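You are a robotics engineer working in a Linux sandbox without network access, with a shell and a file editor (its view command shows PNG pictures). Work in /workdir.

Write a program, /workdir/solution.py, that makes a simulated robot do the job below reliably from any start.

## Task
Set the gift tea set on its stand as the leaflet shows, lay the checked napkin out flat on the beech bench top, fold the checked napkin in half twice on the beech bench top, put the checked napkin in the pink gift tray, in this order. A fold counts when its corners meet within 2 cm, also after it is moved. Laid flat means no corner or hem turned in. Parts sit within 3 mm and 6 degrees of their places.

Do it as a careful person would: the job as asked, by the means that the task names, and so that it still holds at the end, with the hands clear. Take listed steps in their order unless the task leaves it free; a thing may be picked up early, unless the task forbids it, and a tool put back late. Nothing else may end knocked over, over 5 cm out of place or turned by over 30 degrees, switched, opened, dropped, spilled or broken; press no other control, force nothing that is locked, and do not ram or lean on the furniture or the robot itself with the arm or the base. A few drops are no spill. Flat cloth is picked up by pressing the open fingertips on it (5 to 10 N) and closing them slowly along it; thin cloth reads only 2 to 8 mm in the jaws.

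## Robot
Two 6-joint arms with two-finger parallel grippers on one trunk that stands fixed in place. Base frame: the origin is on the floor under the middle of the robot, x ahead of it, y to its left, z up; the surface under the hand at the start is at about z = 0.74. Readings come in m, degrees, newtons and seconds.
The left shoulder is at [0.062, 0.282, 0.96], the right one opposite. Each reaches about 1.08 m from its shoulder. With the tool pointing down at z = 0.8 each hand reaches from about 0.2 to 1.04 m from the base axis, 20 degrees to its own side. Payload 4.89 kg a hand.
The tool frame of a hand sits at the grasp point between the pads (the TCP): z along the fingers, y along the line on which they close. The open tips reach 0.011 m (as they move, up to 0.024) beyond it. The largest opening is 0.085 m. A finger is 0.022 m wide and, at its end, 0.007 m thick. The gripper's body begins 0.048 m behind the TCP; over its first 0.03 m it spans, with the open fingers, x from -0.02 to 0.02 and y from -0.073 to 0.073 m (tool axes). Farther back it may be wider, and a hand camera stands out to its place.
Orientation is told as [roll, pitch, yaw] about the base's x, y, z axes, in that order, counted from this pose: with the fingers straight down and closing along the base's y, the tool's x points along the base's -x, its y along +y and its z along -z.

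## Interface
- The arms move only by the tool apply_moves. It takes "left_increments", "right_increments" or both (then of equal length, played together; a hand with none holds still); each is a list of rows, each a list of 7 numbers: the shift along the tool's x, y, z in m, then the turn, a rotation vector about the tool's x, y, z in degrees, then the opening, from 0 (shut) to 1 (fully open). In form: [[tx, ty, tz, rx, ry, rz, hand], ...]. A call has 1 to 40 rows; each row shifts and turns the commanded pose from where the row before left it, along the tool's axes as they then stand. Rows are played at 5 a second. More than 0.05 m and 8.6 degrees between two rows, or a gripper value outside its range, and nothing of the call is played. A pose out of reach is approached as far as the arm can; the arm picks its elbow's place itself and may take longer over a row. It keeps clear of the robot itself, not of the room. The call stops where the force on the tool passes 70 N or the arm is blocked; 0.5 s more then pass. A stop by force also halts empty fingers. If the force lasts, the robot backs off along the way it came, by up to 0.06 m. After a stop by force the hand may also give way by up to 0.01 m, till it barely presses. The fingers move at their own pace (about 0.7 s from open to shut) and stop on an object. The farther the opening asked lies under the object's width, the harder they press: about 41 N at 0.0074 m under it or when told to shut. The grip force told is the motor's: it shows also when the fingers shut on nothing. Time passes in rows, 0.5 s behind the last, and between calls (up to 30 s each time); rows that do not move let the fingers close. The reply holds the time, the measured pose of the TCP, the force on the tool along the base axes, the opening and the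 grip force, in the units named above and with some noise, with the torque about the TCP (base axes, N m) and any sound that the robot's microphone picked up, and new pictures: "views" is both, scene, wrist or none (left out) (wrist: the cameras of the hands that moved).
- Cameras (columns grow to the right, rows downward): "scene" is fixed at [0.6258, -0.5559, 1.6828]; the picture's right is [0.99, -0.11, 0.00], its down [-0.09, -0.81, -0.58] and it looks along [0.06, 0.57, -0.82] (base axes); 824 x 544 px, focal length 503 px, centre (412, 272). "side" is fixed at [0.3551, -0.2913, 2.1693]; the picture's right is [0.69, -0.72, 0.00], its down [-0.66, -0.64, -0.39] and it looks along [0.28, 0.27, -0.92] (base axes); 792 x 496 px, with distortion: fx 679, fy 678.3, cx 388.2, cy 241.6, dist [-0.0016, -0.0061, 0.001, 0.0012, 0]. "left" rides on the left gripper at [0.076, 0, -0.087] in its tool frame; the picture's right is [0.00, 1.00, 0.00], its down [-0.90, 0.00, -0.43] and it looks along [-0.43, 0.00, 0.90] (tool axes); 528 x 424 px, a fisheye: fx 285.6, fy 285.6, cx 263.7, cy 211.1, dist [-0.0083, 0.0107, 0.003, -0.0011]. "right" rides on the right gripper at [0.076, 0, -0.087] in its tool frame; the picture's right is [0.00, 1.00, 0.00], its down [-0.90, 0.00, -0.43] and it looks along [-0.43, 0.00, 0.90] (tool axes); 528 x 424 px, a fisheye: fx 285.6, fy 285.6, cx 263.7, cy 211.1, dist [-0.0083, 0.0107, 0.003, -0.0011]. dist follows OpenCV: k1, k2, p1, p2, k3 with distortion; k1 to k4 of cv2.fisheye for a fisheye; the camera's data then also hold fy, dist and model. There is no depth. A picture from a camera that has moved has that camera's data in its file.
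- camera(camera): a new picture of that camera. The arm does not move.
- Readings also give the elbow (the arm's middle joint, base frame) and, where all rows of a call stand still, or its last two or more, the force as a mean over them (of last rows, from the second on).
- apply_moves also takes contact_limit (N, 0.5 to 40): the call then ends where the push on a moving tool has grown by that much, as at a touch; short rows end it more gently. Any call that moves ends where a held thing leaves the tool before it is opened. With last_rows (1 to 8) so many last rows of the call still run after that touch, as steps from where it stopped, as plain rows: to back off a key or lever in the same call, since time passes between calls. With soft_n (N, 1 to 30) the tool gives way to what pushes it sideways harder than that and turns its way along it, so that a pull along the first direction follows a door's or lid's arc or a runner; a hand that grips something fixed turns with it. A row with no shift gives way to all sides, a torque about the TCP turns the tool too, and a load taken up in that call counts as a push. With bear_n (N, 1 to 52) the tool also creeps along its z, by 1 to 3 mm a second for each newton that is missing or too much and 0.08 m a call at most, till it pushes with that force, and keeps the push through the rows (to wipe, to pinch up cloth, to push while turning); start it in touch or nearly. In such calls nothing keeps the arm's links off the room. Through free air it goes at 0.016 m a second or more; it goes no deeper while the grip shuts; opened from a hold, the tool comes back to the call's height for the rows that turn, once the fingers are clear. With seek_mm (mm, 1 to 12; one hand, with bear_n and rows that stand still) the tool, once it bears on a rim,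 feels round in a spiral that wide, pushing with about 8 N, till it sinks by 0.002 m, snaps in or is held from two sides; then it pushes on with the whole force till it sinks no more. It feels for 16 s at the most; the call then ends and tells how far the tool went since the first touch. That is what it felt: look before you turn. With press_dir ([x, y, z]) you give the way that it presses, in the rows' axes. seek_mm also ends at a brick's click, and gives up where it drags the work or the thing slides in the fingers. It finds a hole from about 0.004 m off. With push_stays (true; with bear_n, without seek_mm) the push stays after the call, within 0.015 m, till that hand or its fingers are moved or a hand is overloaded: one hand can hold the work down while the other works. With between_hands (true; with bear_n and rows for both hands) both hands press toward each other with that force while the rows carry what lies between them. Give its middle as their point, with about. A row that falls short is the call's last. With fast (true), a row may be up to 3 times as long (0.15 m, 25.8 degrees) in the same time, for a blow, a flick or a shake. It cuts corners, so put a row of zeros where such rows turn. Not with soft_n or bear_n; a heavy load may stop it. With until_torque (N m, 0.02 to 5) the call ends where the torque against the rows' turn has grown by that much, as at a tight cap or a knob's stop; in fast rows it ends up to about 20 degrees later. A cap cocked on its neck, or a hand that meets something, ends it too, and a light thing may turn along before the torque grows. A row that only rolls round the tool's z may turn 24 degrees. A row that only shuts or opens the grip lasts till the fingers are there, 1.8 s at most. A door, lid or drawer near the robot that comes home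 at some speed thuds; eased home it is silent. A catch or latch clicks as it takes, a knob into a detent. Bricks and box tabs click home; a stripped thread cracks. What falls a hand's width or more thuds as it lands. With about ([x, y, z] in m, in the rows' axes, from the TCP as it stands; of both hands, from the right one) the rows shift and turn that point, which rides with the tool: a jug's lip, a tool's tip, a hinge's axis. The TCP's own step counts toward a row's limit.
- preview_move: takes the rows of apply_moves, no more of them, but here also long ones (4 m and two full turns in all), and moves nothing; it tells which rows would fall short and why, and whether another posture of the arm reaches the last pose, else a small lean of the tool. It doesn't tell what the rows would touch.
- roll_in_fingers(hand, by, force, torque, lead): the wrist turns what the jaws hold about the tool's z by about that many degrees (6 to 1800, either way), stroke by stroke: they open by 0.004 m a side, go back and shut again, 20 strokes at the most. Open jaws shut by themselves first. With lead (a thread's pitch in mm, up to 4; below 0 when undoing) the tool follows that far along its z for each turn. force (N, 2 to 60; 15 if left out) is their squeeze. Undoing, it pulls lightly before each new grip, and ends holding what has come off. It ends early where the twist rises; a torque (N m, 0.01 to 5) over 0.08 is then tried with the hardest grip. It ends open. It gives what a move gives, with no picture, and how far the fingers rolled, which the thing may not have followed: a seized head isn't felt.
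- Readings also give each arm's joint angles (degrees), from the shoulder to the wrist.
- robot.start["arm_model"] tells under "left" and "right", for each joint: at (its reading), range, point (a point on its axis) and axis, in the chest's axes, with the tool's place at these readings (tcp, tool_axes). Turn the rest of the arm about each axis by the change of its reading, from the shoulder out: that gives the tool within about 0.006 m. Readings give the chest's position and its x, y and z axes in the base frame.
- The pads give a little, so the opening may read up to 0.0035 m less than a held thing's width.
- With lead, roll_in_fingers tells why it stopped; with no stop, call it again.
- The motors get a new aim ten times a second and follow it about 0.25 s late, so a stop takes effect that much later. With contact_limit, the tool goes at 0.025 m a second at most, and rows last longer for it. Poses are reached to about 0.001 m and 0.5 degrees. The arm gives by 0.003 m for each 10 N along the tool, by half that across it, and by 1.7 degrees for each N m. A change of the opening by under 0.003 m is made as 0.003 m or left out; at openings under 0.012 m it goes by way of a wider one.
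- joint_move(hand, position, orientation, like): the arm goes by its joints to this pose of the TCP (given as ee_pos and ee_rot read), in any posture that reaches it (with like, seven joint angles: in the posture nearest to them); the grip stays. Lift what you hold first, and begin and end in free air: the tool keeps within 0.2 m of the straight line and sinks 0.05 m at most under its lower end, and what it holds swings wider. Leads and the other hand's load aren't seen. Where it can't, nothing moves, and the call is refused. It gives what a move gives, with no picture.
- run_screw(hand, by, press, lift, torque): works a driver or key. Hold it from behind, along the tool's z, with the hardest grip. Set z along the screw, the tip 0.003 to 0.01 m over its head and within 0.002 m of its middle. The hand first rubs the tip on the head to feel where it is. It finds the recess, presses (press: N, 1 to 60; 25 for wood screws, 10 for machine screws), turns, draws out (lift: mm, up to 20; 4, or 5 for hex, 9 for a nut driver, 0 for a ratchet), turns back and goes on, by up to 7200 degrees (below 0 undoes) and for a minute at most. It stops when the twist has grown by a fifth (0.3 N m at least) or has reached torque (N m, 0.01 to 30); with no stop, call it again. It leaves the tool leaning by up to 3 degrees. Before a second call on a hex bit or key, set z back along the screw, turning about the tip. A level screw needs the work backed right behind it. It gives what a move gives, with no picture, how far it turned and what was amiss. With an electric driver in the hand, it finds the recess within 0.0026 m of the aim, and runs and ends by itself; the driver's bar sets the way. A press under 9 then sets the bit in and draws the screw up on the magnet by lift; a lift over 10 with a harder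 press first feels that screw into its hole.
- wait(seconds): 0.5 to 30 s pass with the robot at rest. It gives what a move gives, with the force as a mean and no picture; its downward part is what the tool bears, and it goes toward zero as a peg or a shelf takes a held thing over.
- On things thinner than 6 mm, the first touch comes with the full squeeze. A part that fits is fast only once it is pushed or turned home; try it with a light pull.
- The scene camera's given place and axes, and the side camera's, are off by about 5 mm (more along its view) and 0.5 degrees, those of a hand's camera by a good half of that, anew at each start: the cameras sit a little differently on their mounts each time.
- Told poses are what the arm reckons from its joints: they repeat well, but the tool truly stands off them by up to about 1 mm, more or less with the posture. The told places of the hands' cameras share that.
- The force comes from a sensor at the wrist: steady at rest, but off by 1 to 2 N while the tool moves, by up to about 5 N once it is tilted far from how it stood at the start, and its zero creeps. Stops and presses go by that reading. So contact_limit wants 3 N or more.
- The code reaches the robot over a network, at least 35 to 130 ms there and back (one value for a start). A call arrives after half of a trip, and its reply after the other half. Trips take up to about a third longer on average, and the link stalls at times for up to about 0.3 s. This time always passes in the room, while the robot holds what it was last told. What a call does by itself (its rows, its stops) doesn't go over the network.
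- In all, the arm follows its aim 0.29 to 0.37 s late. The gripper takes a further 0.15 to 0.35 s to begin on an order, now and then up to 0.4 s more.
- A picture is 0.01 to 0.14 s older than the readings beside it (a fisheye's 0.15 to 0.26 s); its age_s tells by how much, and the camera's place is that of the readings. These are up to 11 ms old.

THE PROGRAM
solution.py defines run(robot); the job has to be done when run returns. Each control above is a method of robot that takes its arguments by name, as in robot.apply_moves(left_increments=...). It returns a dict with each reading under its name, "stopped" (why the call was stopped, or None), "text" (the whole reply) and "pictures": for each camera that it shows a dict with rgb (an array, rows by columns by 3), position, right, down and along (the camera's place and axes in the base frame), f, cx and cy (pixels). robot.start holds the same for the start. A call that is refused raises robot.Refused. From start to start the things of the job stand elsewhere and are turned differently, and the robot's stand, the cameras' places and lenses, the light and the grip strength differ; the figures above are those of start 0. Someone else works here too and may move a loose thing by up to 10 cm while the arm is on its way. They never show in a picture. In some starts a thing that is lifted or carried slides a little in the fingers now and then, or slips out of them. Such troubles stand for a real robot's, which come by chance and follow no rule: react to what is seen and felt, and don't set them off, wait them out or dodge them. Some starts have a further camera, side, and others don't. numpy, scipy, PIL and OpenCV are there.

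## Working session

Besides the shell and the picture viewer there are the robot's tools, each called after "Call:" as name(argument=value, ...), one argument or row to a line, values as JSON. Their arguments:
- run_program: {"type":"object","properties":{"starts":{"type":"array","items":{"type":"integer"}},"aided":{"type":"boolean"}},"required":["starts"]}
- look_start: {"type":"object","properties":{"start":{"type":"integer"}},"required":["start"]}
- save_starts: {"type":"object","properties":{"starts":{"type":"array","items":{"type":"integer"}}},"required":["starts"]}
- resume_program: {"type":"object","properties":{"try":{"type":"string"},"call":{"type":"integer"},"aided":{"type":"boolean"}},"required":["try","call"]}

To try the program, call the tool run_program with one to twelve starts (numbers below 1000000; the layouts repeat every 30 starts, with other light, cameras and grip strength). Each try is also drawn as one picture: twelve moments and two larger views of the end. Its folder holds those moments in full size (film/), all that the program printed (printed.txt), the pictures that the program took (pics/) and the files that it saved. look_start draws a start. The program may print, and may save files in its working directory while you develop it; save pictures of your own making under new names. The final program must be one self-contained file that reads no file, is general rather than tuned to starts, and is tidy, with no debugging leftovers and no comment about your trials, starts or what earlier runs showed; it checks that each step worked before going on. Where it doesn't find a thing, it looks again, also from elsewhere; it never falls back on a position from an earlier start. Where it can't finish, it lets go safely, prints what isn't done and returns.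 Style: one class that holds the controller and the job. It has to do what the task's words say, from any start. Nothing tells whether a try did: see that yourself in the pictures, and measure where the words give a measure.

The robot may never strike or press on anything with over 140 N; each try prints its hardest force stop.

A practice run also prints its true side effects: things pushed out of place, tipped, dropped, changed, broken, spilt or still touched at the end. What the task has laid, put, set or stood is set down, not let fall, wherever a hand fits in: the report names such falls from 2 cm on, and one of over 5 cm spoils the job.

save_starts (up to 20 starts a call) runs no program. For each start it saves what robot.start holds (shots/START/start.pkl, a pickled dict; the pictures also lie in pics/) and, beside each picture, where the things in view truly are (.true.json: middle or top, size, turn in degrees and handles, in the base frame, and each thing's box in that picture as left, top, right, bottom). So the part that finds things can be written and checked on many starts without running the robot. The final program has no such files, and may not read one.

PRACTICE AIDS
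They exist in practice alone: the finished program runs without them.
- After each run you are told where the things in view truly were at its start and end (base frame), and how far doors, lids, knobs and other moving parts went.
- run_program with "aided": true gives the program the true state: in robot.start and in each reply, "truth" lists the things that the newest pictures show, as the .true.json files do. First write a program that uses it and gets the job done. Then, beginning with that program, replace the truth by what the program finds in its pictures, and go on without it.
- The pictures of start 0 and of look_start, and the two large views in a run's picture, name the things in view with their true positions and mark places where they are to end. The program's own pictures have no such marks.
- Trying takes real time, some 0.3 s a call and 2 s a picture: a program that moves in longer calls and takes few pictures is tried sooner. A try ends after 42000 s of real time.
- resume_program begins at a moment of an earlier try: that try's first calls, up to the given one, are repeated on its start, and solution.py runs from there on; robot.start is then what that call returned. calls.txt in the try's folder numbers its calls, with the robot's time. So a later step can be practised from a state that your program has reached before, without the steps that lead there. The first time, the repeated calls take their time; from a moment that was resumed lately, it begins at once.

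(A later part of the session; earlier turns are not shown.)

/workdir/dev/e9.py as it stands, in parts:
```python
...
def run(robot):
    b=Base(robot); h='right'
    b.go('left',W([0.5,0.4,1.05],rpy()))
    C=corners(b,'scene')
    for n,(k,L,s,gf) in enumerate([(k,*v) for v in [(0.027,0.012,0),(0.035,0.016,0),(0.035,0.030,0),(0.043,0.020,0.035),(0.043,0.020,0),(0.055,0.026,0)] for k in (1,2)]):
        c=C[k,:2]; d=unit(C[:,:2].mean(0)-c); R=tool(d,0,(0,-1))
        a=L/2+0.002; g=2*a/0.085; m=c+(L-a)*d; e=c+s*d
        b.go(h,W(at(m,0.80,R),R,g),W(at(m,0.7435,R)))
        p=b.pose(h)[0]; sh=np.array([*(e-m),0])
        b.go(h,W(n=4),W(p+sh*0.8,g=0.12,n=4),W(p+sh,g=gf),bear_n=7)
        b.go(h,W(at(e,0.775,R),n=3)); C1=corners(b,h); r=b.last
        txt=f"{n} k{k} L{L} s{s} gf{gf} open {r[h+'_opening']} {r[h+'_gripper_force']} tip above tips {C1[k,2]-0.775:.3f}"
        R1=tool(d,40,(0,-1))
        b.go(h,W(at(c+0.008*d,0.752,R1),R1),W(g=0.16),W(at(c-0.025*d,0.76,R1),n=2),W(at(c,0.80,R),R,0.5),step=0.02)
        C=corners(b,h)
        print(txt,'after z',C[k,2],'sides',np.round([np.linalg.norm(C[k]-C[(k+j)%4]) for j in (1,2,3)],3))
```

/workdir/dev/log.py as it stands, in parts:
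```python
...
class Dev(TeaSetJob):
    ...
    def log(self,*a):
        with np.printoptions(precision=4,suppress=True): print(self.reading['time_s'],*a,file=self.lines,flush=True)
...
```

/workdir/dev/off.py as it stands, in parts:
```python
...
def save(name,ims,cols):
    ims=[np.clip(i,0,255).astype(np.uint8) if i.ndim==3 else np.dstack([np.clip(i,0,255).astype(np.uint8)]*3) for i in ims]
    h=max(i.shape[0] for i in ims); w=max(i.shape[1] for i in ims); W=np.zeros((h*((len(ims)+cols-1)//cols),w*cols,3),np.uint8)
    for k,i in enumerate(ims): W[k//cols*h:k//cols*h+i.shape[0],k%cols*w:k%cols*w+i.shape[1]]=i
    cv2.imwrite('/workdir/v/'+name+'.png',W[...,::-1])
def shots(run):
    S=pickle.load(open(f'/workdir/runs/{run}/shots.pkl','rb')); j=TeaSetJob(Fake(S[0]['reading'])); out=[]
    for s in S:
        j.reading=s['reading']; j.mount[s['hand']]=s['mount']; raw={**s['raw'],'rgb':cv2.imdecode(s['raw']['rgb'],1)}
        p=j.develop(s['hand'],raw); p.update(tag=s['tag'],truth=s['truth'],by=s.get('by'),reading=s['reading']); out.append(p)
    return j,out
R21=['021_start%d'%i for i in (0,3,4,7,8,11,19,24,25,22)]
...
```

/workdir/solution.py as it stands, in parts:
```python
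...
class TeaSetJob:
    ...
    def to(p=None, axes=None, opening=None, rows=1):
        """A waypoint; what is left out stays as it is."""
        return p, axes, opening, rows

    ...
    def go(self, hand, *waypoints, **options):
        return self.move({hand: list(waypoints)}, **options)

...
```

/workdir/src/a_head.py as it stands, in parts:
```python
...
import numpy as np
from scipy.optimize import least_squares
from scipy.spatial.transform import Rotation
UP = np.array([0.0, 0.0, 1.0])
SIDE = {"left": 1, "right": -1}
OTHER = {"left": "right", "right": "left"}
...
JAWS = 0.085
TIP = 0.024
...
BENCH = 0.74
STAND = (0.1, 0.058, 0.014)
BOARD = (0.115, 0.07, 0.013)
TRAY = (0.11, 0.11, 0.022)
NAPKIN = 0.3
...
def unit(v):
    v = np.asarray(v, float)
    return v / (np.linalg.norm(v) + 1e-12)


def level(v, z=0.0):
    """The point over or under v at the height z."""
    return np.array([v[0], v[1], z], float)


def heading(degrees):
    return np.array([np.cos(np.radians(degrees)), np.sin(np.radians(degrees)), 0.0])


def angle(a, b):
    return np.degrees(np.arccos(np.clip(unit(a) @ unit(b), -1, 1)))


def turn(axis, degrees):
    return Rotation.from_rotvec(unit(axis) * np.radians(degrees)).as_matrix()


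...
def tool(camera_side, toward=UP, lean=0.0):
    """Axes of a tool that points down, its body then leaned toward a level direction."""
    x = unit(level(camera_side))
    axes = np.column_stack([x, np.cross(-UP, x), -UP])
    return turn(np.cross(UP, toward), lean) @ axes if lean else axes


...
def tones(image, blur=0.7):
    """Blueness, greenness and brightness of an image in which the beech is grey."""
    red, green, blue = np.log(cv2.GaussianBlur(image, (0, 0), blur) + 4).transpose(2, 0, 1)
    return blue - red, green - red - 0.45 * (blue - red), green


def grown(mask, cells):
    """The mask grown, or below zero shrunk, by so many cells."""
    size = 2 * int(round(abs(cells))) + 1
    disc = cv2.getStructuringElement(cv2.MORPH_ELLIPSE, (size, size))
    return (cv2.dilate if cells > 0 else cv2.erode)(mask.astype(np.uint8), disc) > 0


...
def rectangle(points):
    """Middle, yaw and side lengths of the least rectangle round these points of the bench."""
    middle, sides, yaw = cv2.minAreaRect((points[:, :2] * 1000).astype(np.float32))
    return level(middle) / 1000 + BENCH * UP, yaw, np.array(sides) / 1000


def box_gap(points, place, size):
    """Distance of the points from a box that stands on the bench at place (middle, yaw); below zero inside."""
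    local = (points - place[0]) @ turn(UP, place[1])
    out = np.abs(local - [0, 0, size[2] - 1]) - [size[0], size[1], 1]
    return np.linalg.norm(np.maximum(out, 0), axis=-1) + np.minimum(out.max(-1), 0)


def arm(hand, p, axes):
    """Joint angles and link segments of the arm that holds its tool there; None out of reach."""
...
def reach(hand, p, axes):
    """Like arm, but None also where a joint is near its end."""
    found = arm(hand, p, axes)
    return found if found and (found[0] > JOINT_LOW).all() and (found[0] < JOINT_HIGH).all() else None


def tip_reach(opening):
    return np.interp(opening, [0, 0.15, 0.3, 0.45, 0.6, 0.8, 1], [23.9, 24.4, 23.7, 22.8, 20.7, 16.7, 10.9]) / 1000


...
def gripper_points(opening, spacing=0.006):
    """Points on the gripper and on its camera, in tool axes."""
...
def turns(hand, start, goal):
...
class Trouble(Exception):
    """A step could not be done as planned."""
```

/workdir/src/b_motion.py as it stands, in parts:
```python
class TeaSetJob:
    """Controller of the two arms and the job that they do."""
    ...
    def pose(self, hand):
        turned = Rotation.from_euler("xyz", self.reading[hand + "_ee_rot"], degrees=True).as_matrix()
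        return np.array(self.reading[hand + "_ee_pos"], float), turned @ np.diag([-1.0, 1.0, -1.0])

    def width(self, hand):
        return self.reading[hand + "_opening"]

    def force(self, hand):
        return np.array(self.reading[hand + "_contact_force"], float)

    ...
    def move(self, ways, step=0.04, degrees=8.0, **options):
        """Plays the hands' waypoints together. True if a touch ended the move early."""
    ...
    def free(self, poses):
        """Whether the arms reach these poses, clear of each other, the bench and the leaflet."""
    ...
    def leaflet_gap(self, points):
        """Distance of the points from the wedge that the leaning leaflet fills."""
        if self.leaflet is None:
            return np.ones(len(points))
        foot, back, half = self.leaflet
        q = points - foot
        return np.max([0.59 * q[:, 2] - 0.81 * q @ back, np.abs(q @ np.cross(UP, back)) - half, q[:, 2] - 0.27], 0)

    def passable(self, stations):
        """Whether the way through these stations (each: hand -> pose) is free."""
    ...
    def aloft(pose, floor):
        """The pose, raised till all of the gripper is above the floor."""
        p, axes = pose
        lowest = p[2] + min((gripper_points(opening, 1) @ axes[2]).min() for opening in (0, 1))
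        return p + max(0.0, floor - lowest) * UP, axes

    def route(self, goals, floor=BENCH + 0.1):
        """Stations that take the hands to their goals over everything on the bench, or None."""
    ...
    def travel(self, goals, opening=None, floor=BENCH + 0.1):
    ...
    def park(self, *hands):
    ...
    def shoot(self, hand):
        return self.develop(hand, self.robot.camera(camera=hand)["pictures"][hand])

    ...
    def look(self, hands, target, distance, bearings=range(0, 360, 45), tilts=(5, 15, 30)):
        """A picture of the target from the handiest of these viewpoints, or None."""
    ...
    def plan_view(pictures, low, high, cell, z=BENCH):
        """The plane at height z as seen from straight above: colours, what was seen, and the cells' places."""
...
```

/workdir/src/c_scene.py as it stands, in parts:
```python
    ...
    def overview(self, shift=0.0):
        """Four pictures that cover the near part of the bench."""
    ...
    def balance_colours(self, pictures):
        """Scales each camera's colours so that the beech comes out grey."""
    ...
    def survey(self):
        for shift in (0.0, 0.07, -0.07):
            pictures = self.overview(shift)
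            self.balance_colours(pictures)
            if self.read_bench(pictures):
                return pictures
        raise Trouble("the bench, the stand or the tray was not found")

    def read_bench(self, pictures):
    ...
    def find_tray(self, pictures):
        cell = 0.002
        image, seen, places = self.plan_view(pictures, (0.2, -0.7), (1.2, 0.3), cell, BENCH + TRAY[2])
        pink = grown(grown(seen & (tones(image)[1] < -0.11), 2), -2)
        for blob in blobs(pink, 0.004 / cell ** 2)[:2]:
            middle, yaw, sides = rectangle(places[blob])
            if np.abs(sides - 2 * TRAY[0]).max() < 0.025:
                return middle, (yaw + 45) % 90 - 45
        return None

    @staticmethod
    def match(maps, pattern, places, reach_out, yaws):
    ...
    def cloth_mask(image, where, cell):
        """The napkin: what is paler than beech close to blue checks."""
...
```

```bash
cd /workdir; python3 - <<'E'
s=open('src/c_scene.py').read()
s=s.replace('''            if np.abs(sides - 2 * TRAY[0]).max() < 0.025:
''','''            if np.abs(sides - 2 * TRAY[0]).max() < 0.025:
                ray = min((middle - picture["position"] for picture in pictures), key=np.linalg.norm)
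                for axis, side in zip((heading(yaw), heading(yaw + 90)), sides):
                    middle += axis * np.clip(ray @ axis / 0.15, -1, 1) * (side / 2 - TRAY[0])
''')
open('src/c_scene.py','w').write(s)
E
cat > src/e_tray.py <<'E'

    # ------------------------------------------------------------------ the tray

    @staticmethod
    def touching(point, axes, opening=0.0):
        """Pose with the middle of the fingertips over the point and the lower fingertip at its height."""
        tips = gripper_points(opening, 1)[:18] @ axes[2]
        return level(point - tip_reach(opening) * axes[:, 2], point[2] - tips.min()), axes

    def clear(self, poses, opening=0.2, tray=True):
        """Whether the grippers at these poses keep off the tea set, the board, the leaflet and the tray."""
        boxes = [(self.stand, (*STAND[:2], 0.085), 0.015), (self.board, BOARD, 0.005)] + [(self.tray, TRAY, 0.006)] * tray
        for p, axes in poses.values():
            points = p + gripper_points(opening, 0.02) @ axes.T
            if (self.leaflet_gap(points) < 0.01).any() or any(box_gap(points, *box[:2]).min() < box[2] for box in boxes):
                return False
        return True

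    def see_tray(self):
        picture = self.look(["right"], self.tray[0], 0.36, (180, 135, 225, 90, 270), (10, 25, 40))
        found = (self.find_tray([picture]) if picture else None) or self.find_tray(self.overview())
        if found is None:
            raise Trouble("the tray was not found")
        self.tray = found

    def slide_tray(self, middle, yaw):
        """Takes the tray by its near wall and slides it to that place."""
        for attempt in range(4):
            self.see_tray()
            twist = (yaw - self.tray[1] + 45) % 90 - 45
            if np.linalg.norm(self.tray[0] - middle) < 0.018 and abs(twist) < 8:
                return
            for wall, side in itertools.product((180, 270, 90), (-90, 90)):
                start, goal = (self.touching(c + (TRAY[0] - 0.003) * heading(a + wall) + 0.009 * UP, tool(heading(a + wall + side)))
                               for c, a in (self.tray, (middle, self.tray[1] + twist)))
                stations = [{"right": self.aloft(start, BENCH + 0.05)}, {"right": start}, {"right": goal}]
                if self.carriable(stations) and self.clear(stations[1], 0.55, tray=False):
                    break
            else:
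                raise Trouble("the tray is out of reach")
            self.travel(stations[0], 0.55)
            if not self.go("right", self.to(*start), step=0.005, contact_limit=4):
                self.go("right", self.to(opening=0.1, rows=4), self.to(opening=0.02), self.to(rows=3))
                try:
                    self.go("right", self.to(*goal), step=0.015, degrees=4)
                except Trouble:
                    pass
                self.go("right", self.to(opening=0.25), self.to(rows=3))
                self.tray = (middle, yaw)
            self.go("right", self.to(self.pose("right")[0] + 0.04 * UP), step=0.02)
        raise Trouble("the tray could not be moved to its place")

    def carriable(self, stations):
        """Whether the way is free and the tools roll the short way round on it."""
        return self.passable([stations[0], *stations]) and all(
            abs(turns(hand, a[hand], b[hand])[1]) < 175 for a, b in zip(stations, stations[1:]) for hand in b)
E
cat > src/f_cloth.py <<'E'

    # ------------------------------------------------------------------ seeing the napkin

    def outline(self, pictures, middle, half, cell):
        """The napkin round middle as seen from above: its border in steps of 1 mm, anticlockwise; or None."""
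        image, seen, places = self.plan_view(pictures, middle - half, middle + half, cell, BENCH + 0.002)
        on_bench = (places[..., 0] > self.front) & (places[..., 1] > self.right_edge)
        mask = self.cloth_mask(image, seen & on_bench, cell)
        if not mask.any():
            return None
        cells = cv2.findContours(mask.astype(np.uint8), cv2.RETR_EXTERNAL, cv2.CHAIN_APPROX_NONE)[0][0][:, 0, ::-1]
        border = gaussian_filter1d(places[cells[:, 0], cells[:, 1]], 0.0012 / cell, axis=0, mode="wrap")
        border = border if np.cross(border, np.roll(border, -1, 0))[:, 2].sum() > 0 else border[::-1]
        way = np.r_[0, np.cumsum(np.linalg.norm(np.diff(border, axis=0), axis=1))]
        border = np.column_stack([np.interp(np.arange(0, way[-1], 0.001), way, column) for column in border.T])
        seen[[0, -1]] = seen[:, [0, -1]] = False
        slopes = np.gradient(tones(image, 0.001 / cell)[0])
        weave = (slopes[0] + 1j * slopes[1]) ** 4 / (slopes[0] ** 2 + slopes[1] ** 2 + 1e-9) ** 1.5
        inner = grown(mask, -0.003 / cell)
        return {"border": border, "area": mask.sum() * cell ** 2, "middle": level(places[mask].mean(0), BENCH),
                "cut": places[mask & grown(~seen & on_bench, 3)], "inner": places[inner], "weave": weave[inner],
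                "hidden": places[~seen | ~on_bench][::3]}

    def see_napkin(self, hands=("right", "left"), distance=0.44, whole=True):
        """The napkin's outline, from further viewpoints until all of it is in the pictures."""
        pictures, target, view = [], self.napkin, None
        for attempt in range(4):
            if target is not None:
                picture = self.look(hands, target, distance if attempt == 0 else 0.34, tilts=(5, 18, 30, 42))
                pictures += [picture] if picture else []
                view = self.outline(pictures, self.napkin, 0.36, 0.00125)
            if view is None and whole:
                pictures = self.overview(0.04 * attempt)
                view = self.outline(pictures, np.array([0.65, 0.0, BENCH]), 0.6, 0.002)
            if view is not None:
                self.napkin = view["middle"]
                if len(view["cut"]) < 10 or not whole:
                    break
                target = level(view["cut"][len(view["cut"]) // 2] + self.napkin, 2 * BENCH) / 2
        if view is None:
            raise Trouble("the napkin was not found")
        return view

    @staticmethod
    def line_through(points):
        middle = points.mean(0)
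        direction = np.linalg.svd(points - middle, full_matrices=False)[2][0]
        return middle, direction * np.sign(direction @ (points[-1] - points[0]))

    @staticmethod
    def crossing(a, b):
        return a[0] + a[1] * np.cross(b[0] - a[0], b[1])[2] / np.cross(a[1], b[1])[2]

    def corners(self, view):
        """Corners of the napkin that lie free: right angles of the border whose legs follow the checks."""
        border, found = view["border"], []
        for near, far in ((5, 26), (15, 42)):
            legs = [np.roll(border, -s * far, 0) - np.roll(border, -s * near, 0) for s in (1, -1)]
            opening = np.degrees(np.arctan2(np.cross(*legs)[:, 2], (legs[0] * legs[1]).sum(1)))
            crooked = 2 * (far - near) - 1000 * sum(np.linalg.norm(leg, axis=1) for leg in legs)
            chord = np.linalg.norm(np.roll(border, near, 0) - np.roll(border, -near, 0), axis=1)
            cost = np.abs(opening - 90) / 20 + crooked / 1.5
            candidates = np.flatnonzero(cost < 1.3)
            for i in candidates[np.argsort(cost[candidates] + 0.3 * chord[candidates] / (0.001 * near))]:
                lines = [self.line_through(border[(i + s * np.arange(near, far)) % len(border)]) for s in (1, -1)]
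                point, inward = self.crossing(*lines), unit(lines[0][1] + lines[1][1])
                if any(np.linalg.norm(point - corner["point"]) < 0.025 for corner in found):
                    continue
                weave = view["weave"][np.linalg.norm(view["inner"] - point - 0.027 * inward, axis=1) < 0.02]
                aligned = -(weave.sum() * (inward[0] - 1j * inward[1]) ** 4).real / (np.abs(weave).sum() + 1e-9)
                around = border[(i + np.arange(-20, 21)) % len(border)]
                tip = around[(around @ inward).argmin()]
                hidden = len(view["hidden"]) and np.linalg.norm(view["hidden"] - tip, axis=1).min() < 0.012
                if aligned > 0.35 and not hidden:
                    found.append({"point": point, "tip": tip, "inward": inward, "hems": [line[1] for line in lines],
                                  "quality": aligned - 0.3 * cost[i] - 20 * np.linalg.norm(point - tip)})
        return sorted(found, key=lambda corner: -corner["quality"])

    def quadrangle(self, view):
        """The four-sided figure that the border follows: its corners, how much each lacks, and the deepest bay."""
        border = view["border"]
        middle, yaw, sides = rectangle(border)
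        lines, bay = [], 0.0
        for k in range(4):
            out, along = heading(yaw + 90 * k), heading(yaw + 90 * k + 90)
            depth, offset = sides[k % 2] / 2 - (border - middle) @ out, (border - middle) @ along
            stretch = (np.abs(offset) < sides[1 - k % 2] / 2 - 0.035) & (depth < min(sides) / 2)
            if stretch.sum() < 40:
                return None
            points = border[stretch][np.argsort(offset[stretch])]
            keep = np.ones(len(points), bool)
            for _ in range(3):
                line = self.line_through(points[keep])
                inside = (points - line[0]) @ np.cross(UP, line[1])
                keep = inside <= max(0.002, np.median(inside))
            lines.append(line)
            bay = max(bay, inside.max())
        points = np.array([self.crossing(a, b) for a, b in zip(lines, lines[1:] + lines[:1])])
        return {"points": points, "lack": np.linalg.norm(border - points[:, None], axis=-1).min(1), "bay": bay,
                "sides": np.linalg.norm(np.roll(points, -1, 0) - points, axis=1)}

    # ------------------------------------------------------------------ handling the napkin

    GATHER = 0.036

    def pinch_poses(self, tip, inward, axes):
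        """Poses above the spot, with the fingers down astride the napkin's border, and with them shut."""
        half = self.GATHER / 2 + 0.003
        opening = 2 * half / JAWS
        down = self.touching(level(tip + (self.GATHER - half) * inward, BENCH + 0.004), axes, opening)
        return (down[0] + 0.08 * UP, axes), down, (down[0] + 0.7 * half * inward, axes)

    def pinch(self, spots):
        """Pinches the napkin at spots (hand -> tip, inward, axes); the inner finger stays where it is set down."""
        opening = (self.GATHER + 0.006) / JAWS
        self.travel({hand: self.pinch_poses(*spot)[0] for hand, spot in spots.items()}, opening, BENCH + 0.08)
        poses = {}
        for hand, (tip, inward, axes) in spots.items():
            view = self.outline([self.shoot(hand)], tip, 0.07, 0.0007)
            near = view["border"][np.linalg.norm(view["border"] - tip, axis=1) < 0.02] if view else []
            if len(near) < 10:
                raise Trouble("the napkin is not where it was seen")
            tip = near[(near @ inward + 0.4 * np.abs((near - tip) @ np.cross(UP, inward))).argmin()]
            poses[hand] = self.pinch_poses(tip, inward, axes)
        self.move({hand: [self.to(down[0] + 0.02 * UP), self.to(*down, rows=2)] for hand, (_, down, _) in poses.items()}, 0.03)
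        self.move({hand: [self.to(rows=4), self.to(self.pose(hand)[0] + shut[0] - down[0], opening=0.12, rows=4), self.to(opening=0)]
                   for hand, (_, down, shut) in poses.items()}, bear_n=7)
        self.move({hand: [self.to(self.pose(hand)[0] + 0.02 * UP, rows=2)] for hand in spots})
        self.log('pinched',{h:(self.width(h),self.reading[h+'_gripper_force']) for h in spots})
        if not all(self.holds_cloth(hand) for hand in spots):
            raise Trouble("a pinch came up empty")

    def holds_cloth(self, hand):
        return self.opening[hand] < 0.05 and self.width(hand) > 0.0007

    def pinch_ways(self, hand, tip, inward, leans=(0, 20, -20)):
        """Tool axes with which that hand can pinch there."""
        sides = [s * np.cross(UP, inward) for s in (1, -1)]
        ways = [tool(side, side, lean) for lean in leans for side in sides]
        return [axes for axes in ways if all(reach(hand, *pose) for pose in self.pinch_poses(tip, inward, axes))
                and self.clear({hand: self.pinch_poses(tip, inward, axes)[1]}, 0.5)]

    def follow(self, stations, step=0.03, opening=None):
        self.move({hand: [self.to(*station[hand], opening) for station in stations] for hand in stations[0]}, step)

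    def let_go(self, outward):
        """Opens the leaning fingers a little and draws them off the corners (hand -> outward direction)."""
        ways = {}
        for hand, direction in outward.items():
            p = self.pose(hand)[0]
            ways[hand] = [self.to(p + 0.003 * UP, opening=0.14), self.to(rows=2), self.to(p + 0.035 * direction + 0.006 * UP, rows=3),
                          self.to(p + 0.035 * direction + 0.05 * UP, rows=2)]
        self.move(ways)

    def put_down(self):
        """Brings whatever cloth the hands still hold back onto the bench and lets go of it there."""
        holders = [hand for hand in SIDE if self.holds_cloth(hand)]
        for hand in SIDE:
            if hand not in holders and len(holders) == 1:
                self.go(hand, self.to(opening=0.3), self.to(self.pose(hand)[0] + 0.04 * UP))
                self.park(hand)
        if holders and max(self.pose(hand)[0][2] for hand in holders) > BENCH + 0.07:
            places = {hand: np.array([self.front + 0.3, self.lane + 0.1 * SIDE[hand] * (len(holders) - 1), BENCH + 0.035]) for hand in holders}
            self.move({hand: [self.to(level(places[hand], BENCH + 0.22), tool(self.pose(hand)[1][:, 0])), self.to(places[hand])] for hand in holders}, 0.03)
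            self.napkin = np.array([self.front + 0.2, self.lane, BENCH])
        for hand in SIDE:
            if self.opening[hand] < 0.3 or self.pose(hand)[0][2] < BENCH + 0.06:
                self.go(hand, self.to(opening=0.3), self.to(rows=2), self.to(self.pose(hand)[0] + 0.05 * UP, rows=3))

    def trail(self, twist):
        """The right hand lifts the napkin by what it holds and draws it out along the bench."""
        side, back = heading(180 + twist), heading(270)
        path = ((0.0, 0.425), (0.03, 0.35), (0.1, 0.24), (0.22, 0.1), (0.3, 0.035), (0.33, 0.015))
        p, axes = self.pose("right")
        for x, top in itertools.product((0.2, 0.14), (0.425, 0.39, 0.35)):
            start = np.array([self.front + x, max(self.lane + 0.05, self.right_edge + 0.39), BENCH])
            stations = [{"right": (p + 0.05 * UP + 0.02 * unit(level(start - p)), axes)},
                        {"right": self.touching(level(start + 0.06 * back, BENCH + 0.25), tool(side))}]
            stations += [{"right": self.touching(start + d * back + min(z, top) * UP, tool(side, back, 35))} for d, z in path]
            if self.passable(stations):
                self.follow(stations[:3], 0.045)
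                self.follow(stations[3:], 0.035)
                self.napkin = start + 0.09 * back
                return
        raise Trouble("no way to draw the napkin out")

    def spread_stations(self, sides, gap, style):
        """Stations of both hands as they hang the napkin before the bench's edge and draw it onto the top."""
        hang_bearing, hang_lean, diagonal, lean = style

        def station(x, z, share):
            poses = {}
            for hand, side in sides.items():
                s, roll = SIDE[hand], diagonal * share
                axes = tool(side * heading(s * (90 + roll)), heading(s * (hang_bearing + share * (diagonal - hang_bearing))),
                            hang_lean + share * (lean - hang_lean))
                poses[hand] = self.touching(np.array([self.front + x, self.lane + s * gap / 2, BENCH + z]), axes)
            return poses

        return [station(*step) for step in ((0.12, 0.31, 0), (-0.05, 0.31, 0), (-0.05, 0.2, 0), (0.03, 0.17, 0), (0.14, 0.1, 0.3),
                                            (0.24, 0.035, 0.75), (0.305, 0.008, 1), (0.325, 0.006, 1))]

    def plan_spread(self, poses, sides):
        """Stations from these pinches up to the hang, and the style of spreading; or None."""
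        tips = {hand: p + TIP * axes[:, 2] for hand, (p, axes) in poses.items()}
        across = level(tips["left"] - tips["right"])
        gap, middle = np.clip(np.linalg.norm(across), 0.19, 0.22), (tips["left"] + tips["right"]) / 2
        middle = (middle + [self.front + 0.12, self.lane, BENCH]) / 2
        rise = [{hand: (p + 0.05 * UP, axes) for hand, (p, axes) in poses.items()}, {}]
        for hand, side in sides.items():
            out = SIDE[hand] * unit(across)
            rise[1][hand] = self.touching(level(middle + out * gap / 2, BENCH + 0.2), tool(side * out, out, 20))
        for end, hang in itertools.product(((45, 45), (30, 42), (45, 32), (15, 35), (60, 35)), ((90, 30), (45, 35), (10, 30))):
            stations = self.spread_stations(sides, 0.25, hang + end)
            if self.clear(stations[-1]) and self.carriable(rise + stations):
                return rise, hang + end, gap
        return None

    def spread(self, sides):
        """With a corner in each hand: pulls the hem straight and lays the napkin out."""
        plan = self.plan_spread({hand: self.pose(hand) for hand in SIDE}, sides)
        if plan is None:
            raise Trouble("no way to spread the napkin")
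        rise, style, gap = plan
        self.follow(rise + self.spread_stations(sides, gap, style)[:1], 0.04)
        pulls = []
        for gap in (gap, *np.arange(gap + 0.012, 0.275, 0.008)):
            self.follow(self.spread_stations(sides, gap, style)[:1])
            self.move({hand: [self.to(rows=3)] for hand in SIDE})
            pulls.append((self.force("right") - self.force("left"))[1] / 2)
            if pulls[-1] - pulls[0] > 0.8:
                break
        self.log('gap',gap,np.array(pulls),style,sides)
        stations = self.spread_stations(sides, gap - 0.004, style)
        self.follow(stations[1:3], 0.035)
        self.follow(stations[3:], 0.025)
        self.let_go({hand: heading(SIDE[hand] * style[2]) for hand in SIDE})
        self.napkin = np.array([self.front + 0.2, self.lane, BENCH])

    @staticmethod
    def hem_toward(corner, point):
        return min(corner["hems"], key=lambda hem: angle(hem, point - corner["point"]))

    def spread_by_pair(self, corners):
        """Spreads the napkin from two of the corners that a hem joins. False if there is no such pair in reach."""
        pairs = []
        for a, b in itertools.permutations(corners, 2):
            across = a["point"] - b["point"]
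            hems = {"left": self.hem_toward(a, b["point"]), "right": self.hem_toward(b, a["point"])}
            stray = max(angle(hems["left"], -across), angle(hems["right"], across))
            if 0.19 < np.linalg.norm(across) < 0.315 and stray < 35 and unit(across)[1] > -0.35:
                rank = a["quality"] + b["quality"] - stray / 40 + 0.5 * np.sign(np.cross(a["inward"] + b["inward"], across)[2])
                pairs.append((rank + 0.3 * unit(across)[1], {"left": a, "right": b}, hems))
        for _, pair, hems in sorted(pairs, key=lambda entry: -entry[0]):
            ways = [self.pinch_ways(hand, pair[hand]["tip"], pair[hand]["inward"]) for hand in SIDE]
            for both in itertools.product(*ways):
                spots = {hand: (pair[hand]["tip"], pair[hand]["inward"], axes) for hand, axes in zip(SIDE, both)}
                poses = {hand: self.pinch_poses(*spot)[2] for hand, spot in spots.items()}
                sides = {hand: -np.sign(spots[hand][2][:, 0] @ hems[hand]) for hand in SIDE}
                if self.free(poses) and self.plan_spread(poses, sides):
                    self.log('pair',[(c['tip'],c['inward']) for c in pair.values()])
                    self.park(*SIDE) if not self.route({hand: self.pinch_poses(*spot)[0] for hand, spot in spots.items()}, BENCH + 0.08) else None
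                    self.pinch(spots)
                    self.spread(sides)
                    return True
        return False

    def take_second(self, corners):
        """With the napkin drawn out by the right hand: the left takes one of these corners and both spread it."""
        held = self.pose("right")
        for corner in corners:
            hem = self.hem_toward(corner, level(held[0], BENCH))
            for axes in self.pinch_ways("left", corner["tip"], corner["inward"]):
                poses = self.pinch_poses(corner["tip"], corner["inward"], axes)
                sides = {"left": -np.sign(axes[:, 0] @ hem), "right": np.sign(held[1][0, 0] * corner["inward"][0])}
                if self.route({"left": poses[0]}, BENCH + 0.08) and self.plan_spread({"left": poses[2], "right": held}, sides):
                    self.log('second',corner['tip'],corner['inward'],corner['quality'])
                    self.pinch({"left": (corner["tip"], corner["inward"], axes)})
                    self.spread(sides)
                    return True
        return False

    @staticmethod
    def border_spots(view, rank):
        """Points of the border that stick out, as corners, the best by rank first."""
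        border = view["border"]
        ahead, behind = np.roll(border, -18, 0) - border, np.roll(border, 18, 0) - border
        spots = []
        for i in np.argsort(-rank(border) - 40 * np.cross(ahead, behind)[:, 2]):
            if len(spots) < 8 and all(np.linalg.norm(border[i] - spot["tip"]) > 0.04 for spot in spots):
                spots.append({"point": border[i], "tip": border[i], "inward": unit(np.cross(UP, ahead[i] - behind[i])),
                              "hems": [unit(ahead[i]), unit(behind[i])], "quality": 0.0})
        return spots

    def open_out(self, view, corners, attempt):
        """Draws the napkin out by one corner until a neighbouring corner shows, then spreads it by both."""
        spots = corners[attempt % 2:] + corners[:attempt % 2]
        spots += self.border_spots(view, lambda points: np.linalg.norm(points - view["middle"], axis=1))
        self.park("left")
        for k, spot in enumerate(spots):
            ways = [axes for axes in self.pinch_ways("right", spot["tip"], spot["inward"])
                    if self.route({"right": self.pinch_poses(spot["tip"], spot["inward"], axes)[0]}, BENCH + 0.08)]
            if ways and spot["tip"][0] > self.front + 0.012:
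                break
        else:
            raise Trouble("the napkin is out of reach")
        self.log('first',k,len(corners),spot['tip'],spot['quality'])
        self.pinch({"right": (spot["tip"], spot["inward"], min(ways[:2], key=lambda axes: axes[:, 1] @ spot["inward"]))})
        for twist in (0, 55, -55) if k < len(corners) else (0,):
            self.park("left")
            self.trail(twist)
            if k >= len(corners):
                break
            view = self.see_napkin(["left"], 0.36, whole=False)
            held = level(self.pose("right")[0] + TIP * self.pose("right")[1][:, 2], BENCH)
            if self.take_second([corner for corner in self.corners(view) if 0.19 < np.linalg.norm(corner["tip"] - held) < 0.3
                                 and angle(self.hem_toward(corner, held), held - corner["point"]) < 35]):
                return
        else:
            if self.take_second(self.border_spots(view, lambda points: 0.5 * np.abs(points[:, 0] - held[0])
                                                  - np.abs(np.linalg.norm(points - held, axis=1) - 0.25))[:3]):
                return
        self.let_go({"right": heading(270)})
        self.napkin = self.napkin + 0.04 * heading(270)

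    def smooth(self, corner, inward, layers=1):
        """One hand holds the napkin down while the other strokes a turned corner outward."""
        for wiper, lean, skew, side, distance, bearing in itertools.product(
                SIDE, (35, 25), (0, 25, -25), (1, -1), (0.24, 0.3), (0, 90, 180, 270)):
            holder, out = OTHER[wiper], -inward
            axes = tool(side * np.cross(UP, turn(UP, skew) @ out), turn(UP, skew) @ out, lean)
            hold = self.touching(level(corner + distance * inward, BENCH + 0.005), tool(heading(bearing)), 0.25)
            stroke = [self.touching(level(corner + d * inward, BENCH + z), axes)
                      for low in (0.0055, 0.0035) for d, z in ((0.07, 0.04), (0.07, low), (-0.012, low), (-0.012, 0.04))]
            above = {wiper: stroke[0], holder: (hold[0] + 0.04 * UP, hold[1])}
            if all(self.free({wiper: pose, holder: hold}) and self.clear({wiper: pose, holder: hold}) for pose in stroke[1:4]) and self.route(above):
                break
        else:
            return False
        self.travel(above, 0.25)
        self.move({holder: [self.to(*hold, rows=3)], wiper: [self.to(opening=0.0, rows=3)]})
        self.go(holder, self.to(rows=5), bear_n=8, push_stays=True)
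        self.follow([{wiper: pose} for pose in stroke[1:]], 0.012)
        self.move({holder: [self.to(*above[holder], rows=3)], wiper: [self.to(opening=0.3)]})
        return True

    def lay_out(self):
        """Gets the napkin to lie flat, and returns its four corners."""
        strokes = 0
        for attempt in range(16):
            try:
                view = self.see_napkin()
                shape = self.quadrangle(view)
                self.log('area',view['area']/0.09,shape)
                if shape and shape["bay"] < 0.012 and np.abs(shape["sides"] - NAPKIN).max() < 0.018:
                    points, worst = shape["points"], shape["lack"].argmax()
                    if shape["lack"][worst] < 0.008:
                        return points
                    if strokes < 3 and shape["lack"][worst] < 0.045:
                        strokes += 1
                        if self.smooth(points[worst], unit(points.mean(0) - points[worst])):
                            continue
                strokes = 0
                corners = self.corners(view)
                if not self.spread_by_pair(corners):
                    self.open_out(view, corners, attempt)
            except Trouble as trouble:
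                self.log('TROUBLE',trouble)
                self.put_down()
        raise Trouble("the napkin could not be laid flat")

    def make_room(self):
        """Chooses the strip of bench for the napkin and slides the tray out of it."""
        ends = [place[1] * 0 + place[0][1] - np.abs(turn(UP, place[1])[1, :2]) @ size[:2] for place, size in ((self.stand, STAND), (self.board, BOARD))]
        self.lane = min(ends[0] - 0.235, ends[1] - 0.22, 0.0)
        self.slide_tray(np.array([self.front + 0.565, self.right_edge + 0.135, BENCH]), 0.0)
E
sed -i 's/^from scipy.optimize import least_squares/from scipy.ndimage import gaussian_filter1d\nfrom scipy.optimize import least_squares/' src/a_head.py
sed -i 's/place\[1\] \* 0 + //' src/f_cloth.py
cat > dev/m2.py <<'E'
def main(j):
    j.survey(); j.park('left'); j.make_room(); j.tag='cloth'
    old=j.lay_out
    print(j.lay_out().round(3).tolist())
E
cat > dev/sim.py <<'E'
# kinematic dry run: a robot that only moves, and shows the saved pictures of a run
exec(open('dev/off.py').read())
class Dry:
    class Refused(Exception): pass
    def __init__(s,reading): s.start=dict(reading); s.r=dict(reading); s.r['stopped']=None
    def apply_moves(s,**k):
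        for h in SIDE:
            if h+'_increments' in k:
                p=np.array(s.r[h+'_ee_pos']); A=Rotation.from_euler('xyz',s.r[h+'_ee_rot'],degrees=True).as_matrix()@np.diag([-1.,1,-1])
                for row in k[h+'_increments']:
                    assert np.linalg.norm(row[:3])<=0.05 and np.linalg.norm(row[3:6])<=8.6
                    p=p+A@row[:3]; A=A@Rotation.from_rotvec(row[3:6],degrees=True).as_matrix()
                    if not arm(h,p,A): print('UNREACH',h,p)
                s.r[h+'_ee_pos']=p; s.r[h+'_ee_rot']=Rotation.from_matrix(A@np.diag([-1.,1,-1])).as_euler('xyz',degrees=True); s.r[h+'_opening']=max(0.002,row[6]*0.085)
        return dict(s.r)
E
python3 - <<'E'
exec(open('dev/sim.py').read())
import time
TeaSetJob.log=lambda s,*a:None
ims=[]
for r in R21:
    j,P=shots(r); S=P[:4]; j.balance_colours(S); j.read_bench(S); j.robot=Dry(P[3]['reading']); j.reading=j.robot.r
    j.shoot=lambda h:P[3]; j.see_tray=lambda:None; t=time.time()
    j.park('left'); j.make_room()
    v=j.outline(S,j.napkin,0.16,0.00125); C=j.corners(v); im=j.plan_view(S,j.napkin-0.16,j.napkin+0.16,0.00125)[0].clip(0,255).astype(np.uint8).copy()
    px=lambda p:tuple(int(x) for x in ((p-j.napkin+0.16)/0.00125)[1::-1])
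    for b in v['border'][::3]: cv2.circle(im,px(b),0,(255,255,0))
    for c in C: cv2.circle(im,px(c['tip']),4,(255,0,0)); cv2.putText(im,'%.2f'%c['quality'],px(c['tip']),0,0.4,(255,0,0))
    ims.append(im)
    out=[]
    for tw in (0,55,-55):
        j.travel({'right':j.touching(j.napkin+0.02*UP,tool(heading(180)))}); j.trail(tw)
    for sl in (1,-1):
        for sr in (1,-1):
            po={h:j.touching(np.array([j.front+0.06,j.lane+SIDE[h]*0.12,0.76]),tool(s*heading(SIDE[h]*45))) for h,s in (('left',sl),('right',sr))}
            pl=j.plan_spread(po,{'left':sl,'right':sr}); out.append(pl and pl[1])
    print(r[4:],round(j.front,2),round(j.lane,2),out,round(time.time()-t,1))
save('a',ims,5)
E
```

```text
start0 0.44 -0.04 [(90, 30, 45, 45), (90, 30, 45, 45), (90, 30, 45, 45), (90, 30, 45, 45)] 0.3
start3 0.34 -0.04 [(90, 30, 45, 45), (90, 30, 45, 45), (90, 30, 45, 45), (90, 30, 45, 45)] 0.3
start4 0.39 -0.09 [(90, 30, 45, 45), (90, 30, 45, 45), (90, 30, 45, 45), (90, 30, 45, 45)] 0.3
start7 0.44 0.0 [(90, 30, 45, 45), (90, 30, 45, 45), (90, 30, 45, 45), (90, 30, 45, 45)] 0.3
start8 0.39 -0.06 [(90, 30, 45, 45), (90, 30, 45, 45), (90, 30, 45, 45), (90, 30, 45, 45)] 0.3
start11 0.44 -0.01 [(90, 30, 45, 45), (90, 30, 45, 45), (90, 30, 45, 45), (90, 30, 45, 45)] 0.3
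start19 0.29 -0.17 [(45, 35, 45, 32), (45, 35, 45, 32), (45, 35, 45, 32), (45, 35, 45, 32)] 0.4
start24 0.44 -0.03 [(90, 30, 45, 45), (90, 30, 45, 45), (90, 30, 45, 45), (90, 30, 45, 45)] 0.3
start25 0.39 -0.02 [(90, 30, 45, 45), (90, 30, 45, 45), (90, 30, 45, 45), (90, 30, 45, 45)] 0.3
start22 0.29 -0.14 [(45, 35, 45, 45), (45, 35, 45, 45), (45, 35, 45, 45), (45, 35, 45, 45)] 0.3
```

View /workdir/v/a.png

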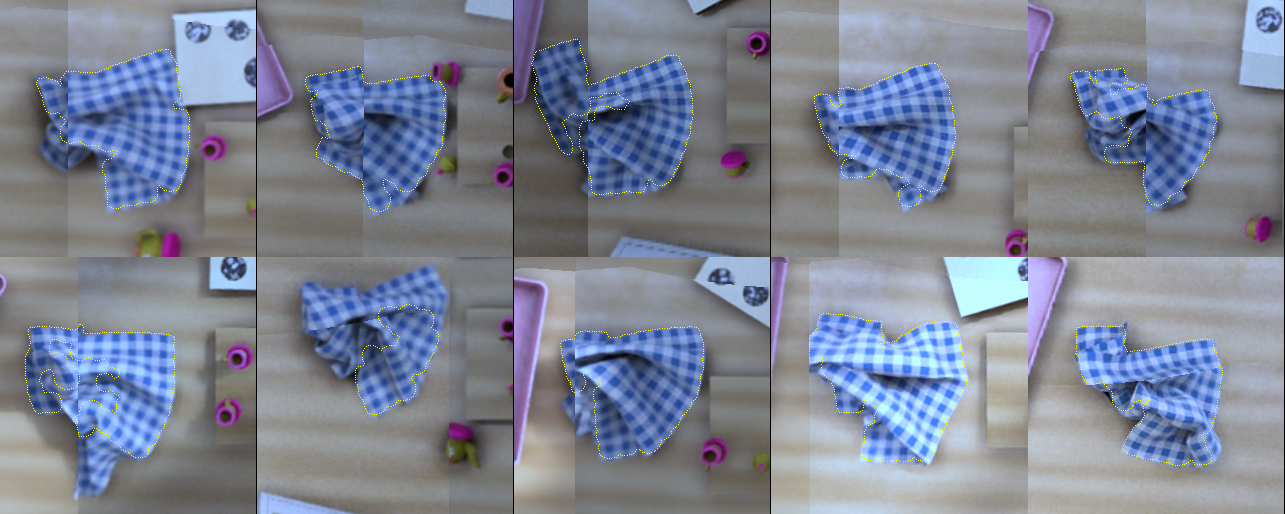

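```bash
cd /workdir; python3 - <<'E'
exec(open('dev/off.py').read())
for r in R21:
    j,P=shots(r); S=P[:4]; j.balance_colours(S); j.read_bench(S); T={}
    for p in P[::-1]: T.update(p['truth'])
    c=np.array(T['checked napkin'][0]['centre']); o=[]
    for h in SIDE:
        im,seen,pl=j.plan_view([p for p in S if p['hand']==h],c-0.04,c+0.04,0.00125); b=tones(im)[0][seen]; o.append(np.percentile(b,[3,15,50,85,97]).round(2) if len(b) else None)
    im,seen,pl=j.plan_view(S,(j.front+0.01,j.right_edge+0.01),(j.front+0.7,0.6),0.002); b,g,_=tones(im)
    st=box_gap(pl,j.stand,STAND)<0; lf=(j.leaflet_gap(pl.reshape(-1,3)).reshape(b.shape)<0)&seen; tr=box_gap(pl,j.tray,TRAY)<0
    wood=seen&(box_gap(pl,j.tray,TRAY)>0.02)&(pl[...,1]<j.right_edge+0.3)&(np.linalg.norm(pl-c,axis=-1)>0.16)
    print(r[4:],*o,'stand %.2f leaf %.2f tray %.2f'%tuple(np.percentile(b[m],99.8) for m in (st,lf,tr)),'wood',np.percentile(b[wood],[1,50,99]).round(2))
E
```

```text
start0 [0.43 0.51 0.62 0.83 1.17] [0.43 0.49 0.59 0.76 1.06] stand 0.53 leaf 0.47 tray 0.56 wood [-0.13 -0.02  0.12]
start3 [0.49 0.55 0.67 0.92 1.27] [0.45 0.51 0.61 0.76 1.01] stand 0.59 leaf 0.53 tray 0.37 wood [-0.11  0.02  0.19]
start4 [0.49 0.54 0.66 0.86 1.13] [0.43 0.49 0.58 0.74 0.97] stand 0.62 leaf 0.49 tray 0.35 wood [-0.13 -0.01  0.16]
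start7 [0.47 0.52 0.64 0.98 1.34] [0.45 0.5  0.59 0.75 1.01] stand 0.53 leaf 0.53 tray 0.35 wood [-0.12 -0.01  0.16]
start8 [0.51 0.56 0.68 0.95 1.3 ] [0.38 0.48 0.59 0.75 1.06] stand 0.58 leaf 0.51 tray 0.42 wood [-0.13 -0.01  0.18]
start11 [0.54 0.58 0.65 0.8  0.98] [0.33 0.52 0.61 0.8  1.08] stand 0.57 leaf 0.51 tray 0.51 wood [-0.14 -0.03  0.14]
start19 [0.52 0.58 0.68 0.86 1.12] [0.42 0.49 0.58 0.75 1.04] stand 0.58 leaf 0.56 tray 0.39 wood [-0.12  0.01  0.17]
start24 [0.42 0.48 0.6  0.83 1.12] [0.39 0.47 0.54 0.68 0.93] stand 0.55 leaf 0.49 tray 0.59 wood [-0.15 -0.03  0.23]
start25 [0.47 0.56 0.65 0.92 1.26] [0.38 0.46 0.54 0.67 0.92] stand 0.61 leaf 0.70 tray 0.35 wood [-0.14 -0.02  0.15]
start22 [0.55 0.61 0.68 0.81 1.  ] [-0.07  0.35  0.57  0.76  1.06] stand 0.57 leaf 0.48 tray 0.47 wood [-0.14 -0.01  0.17]
```

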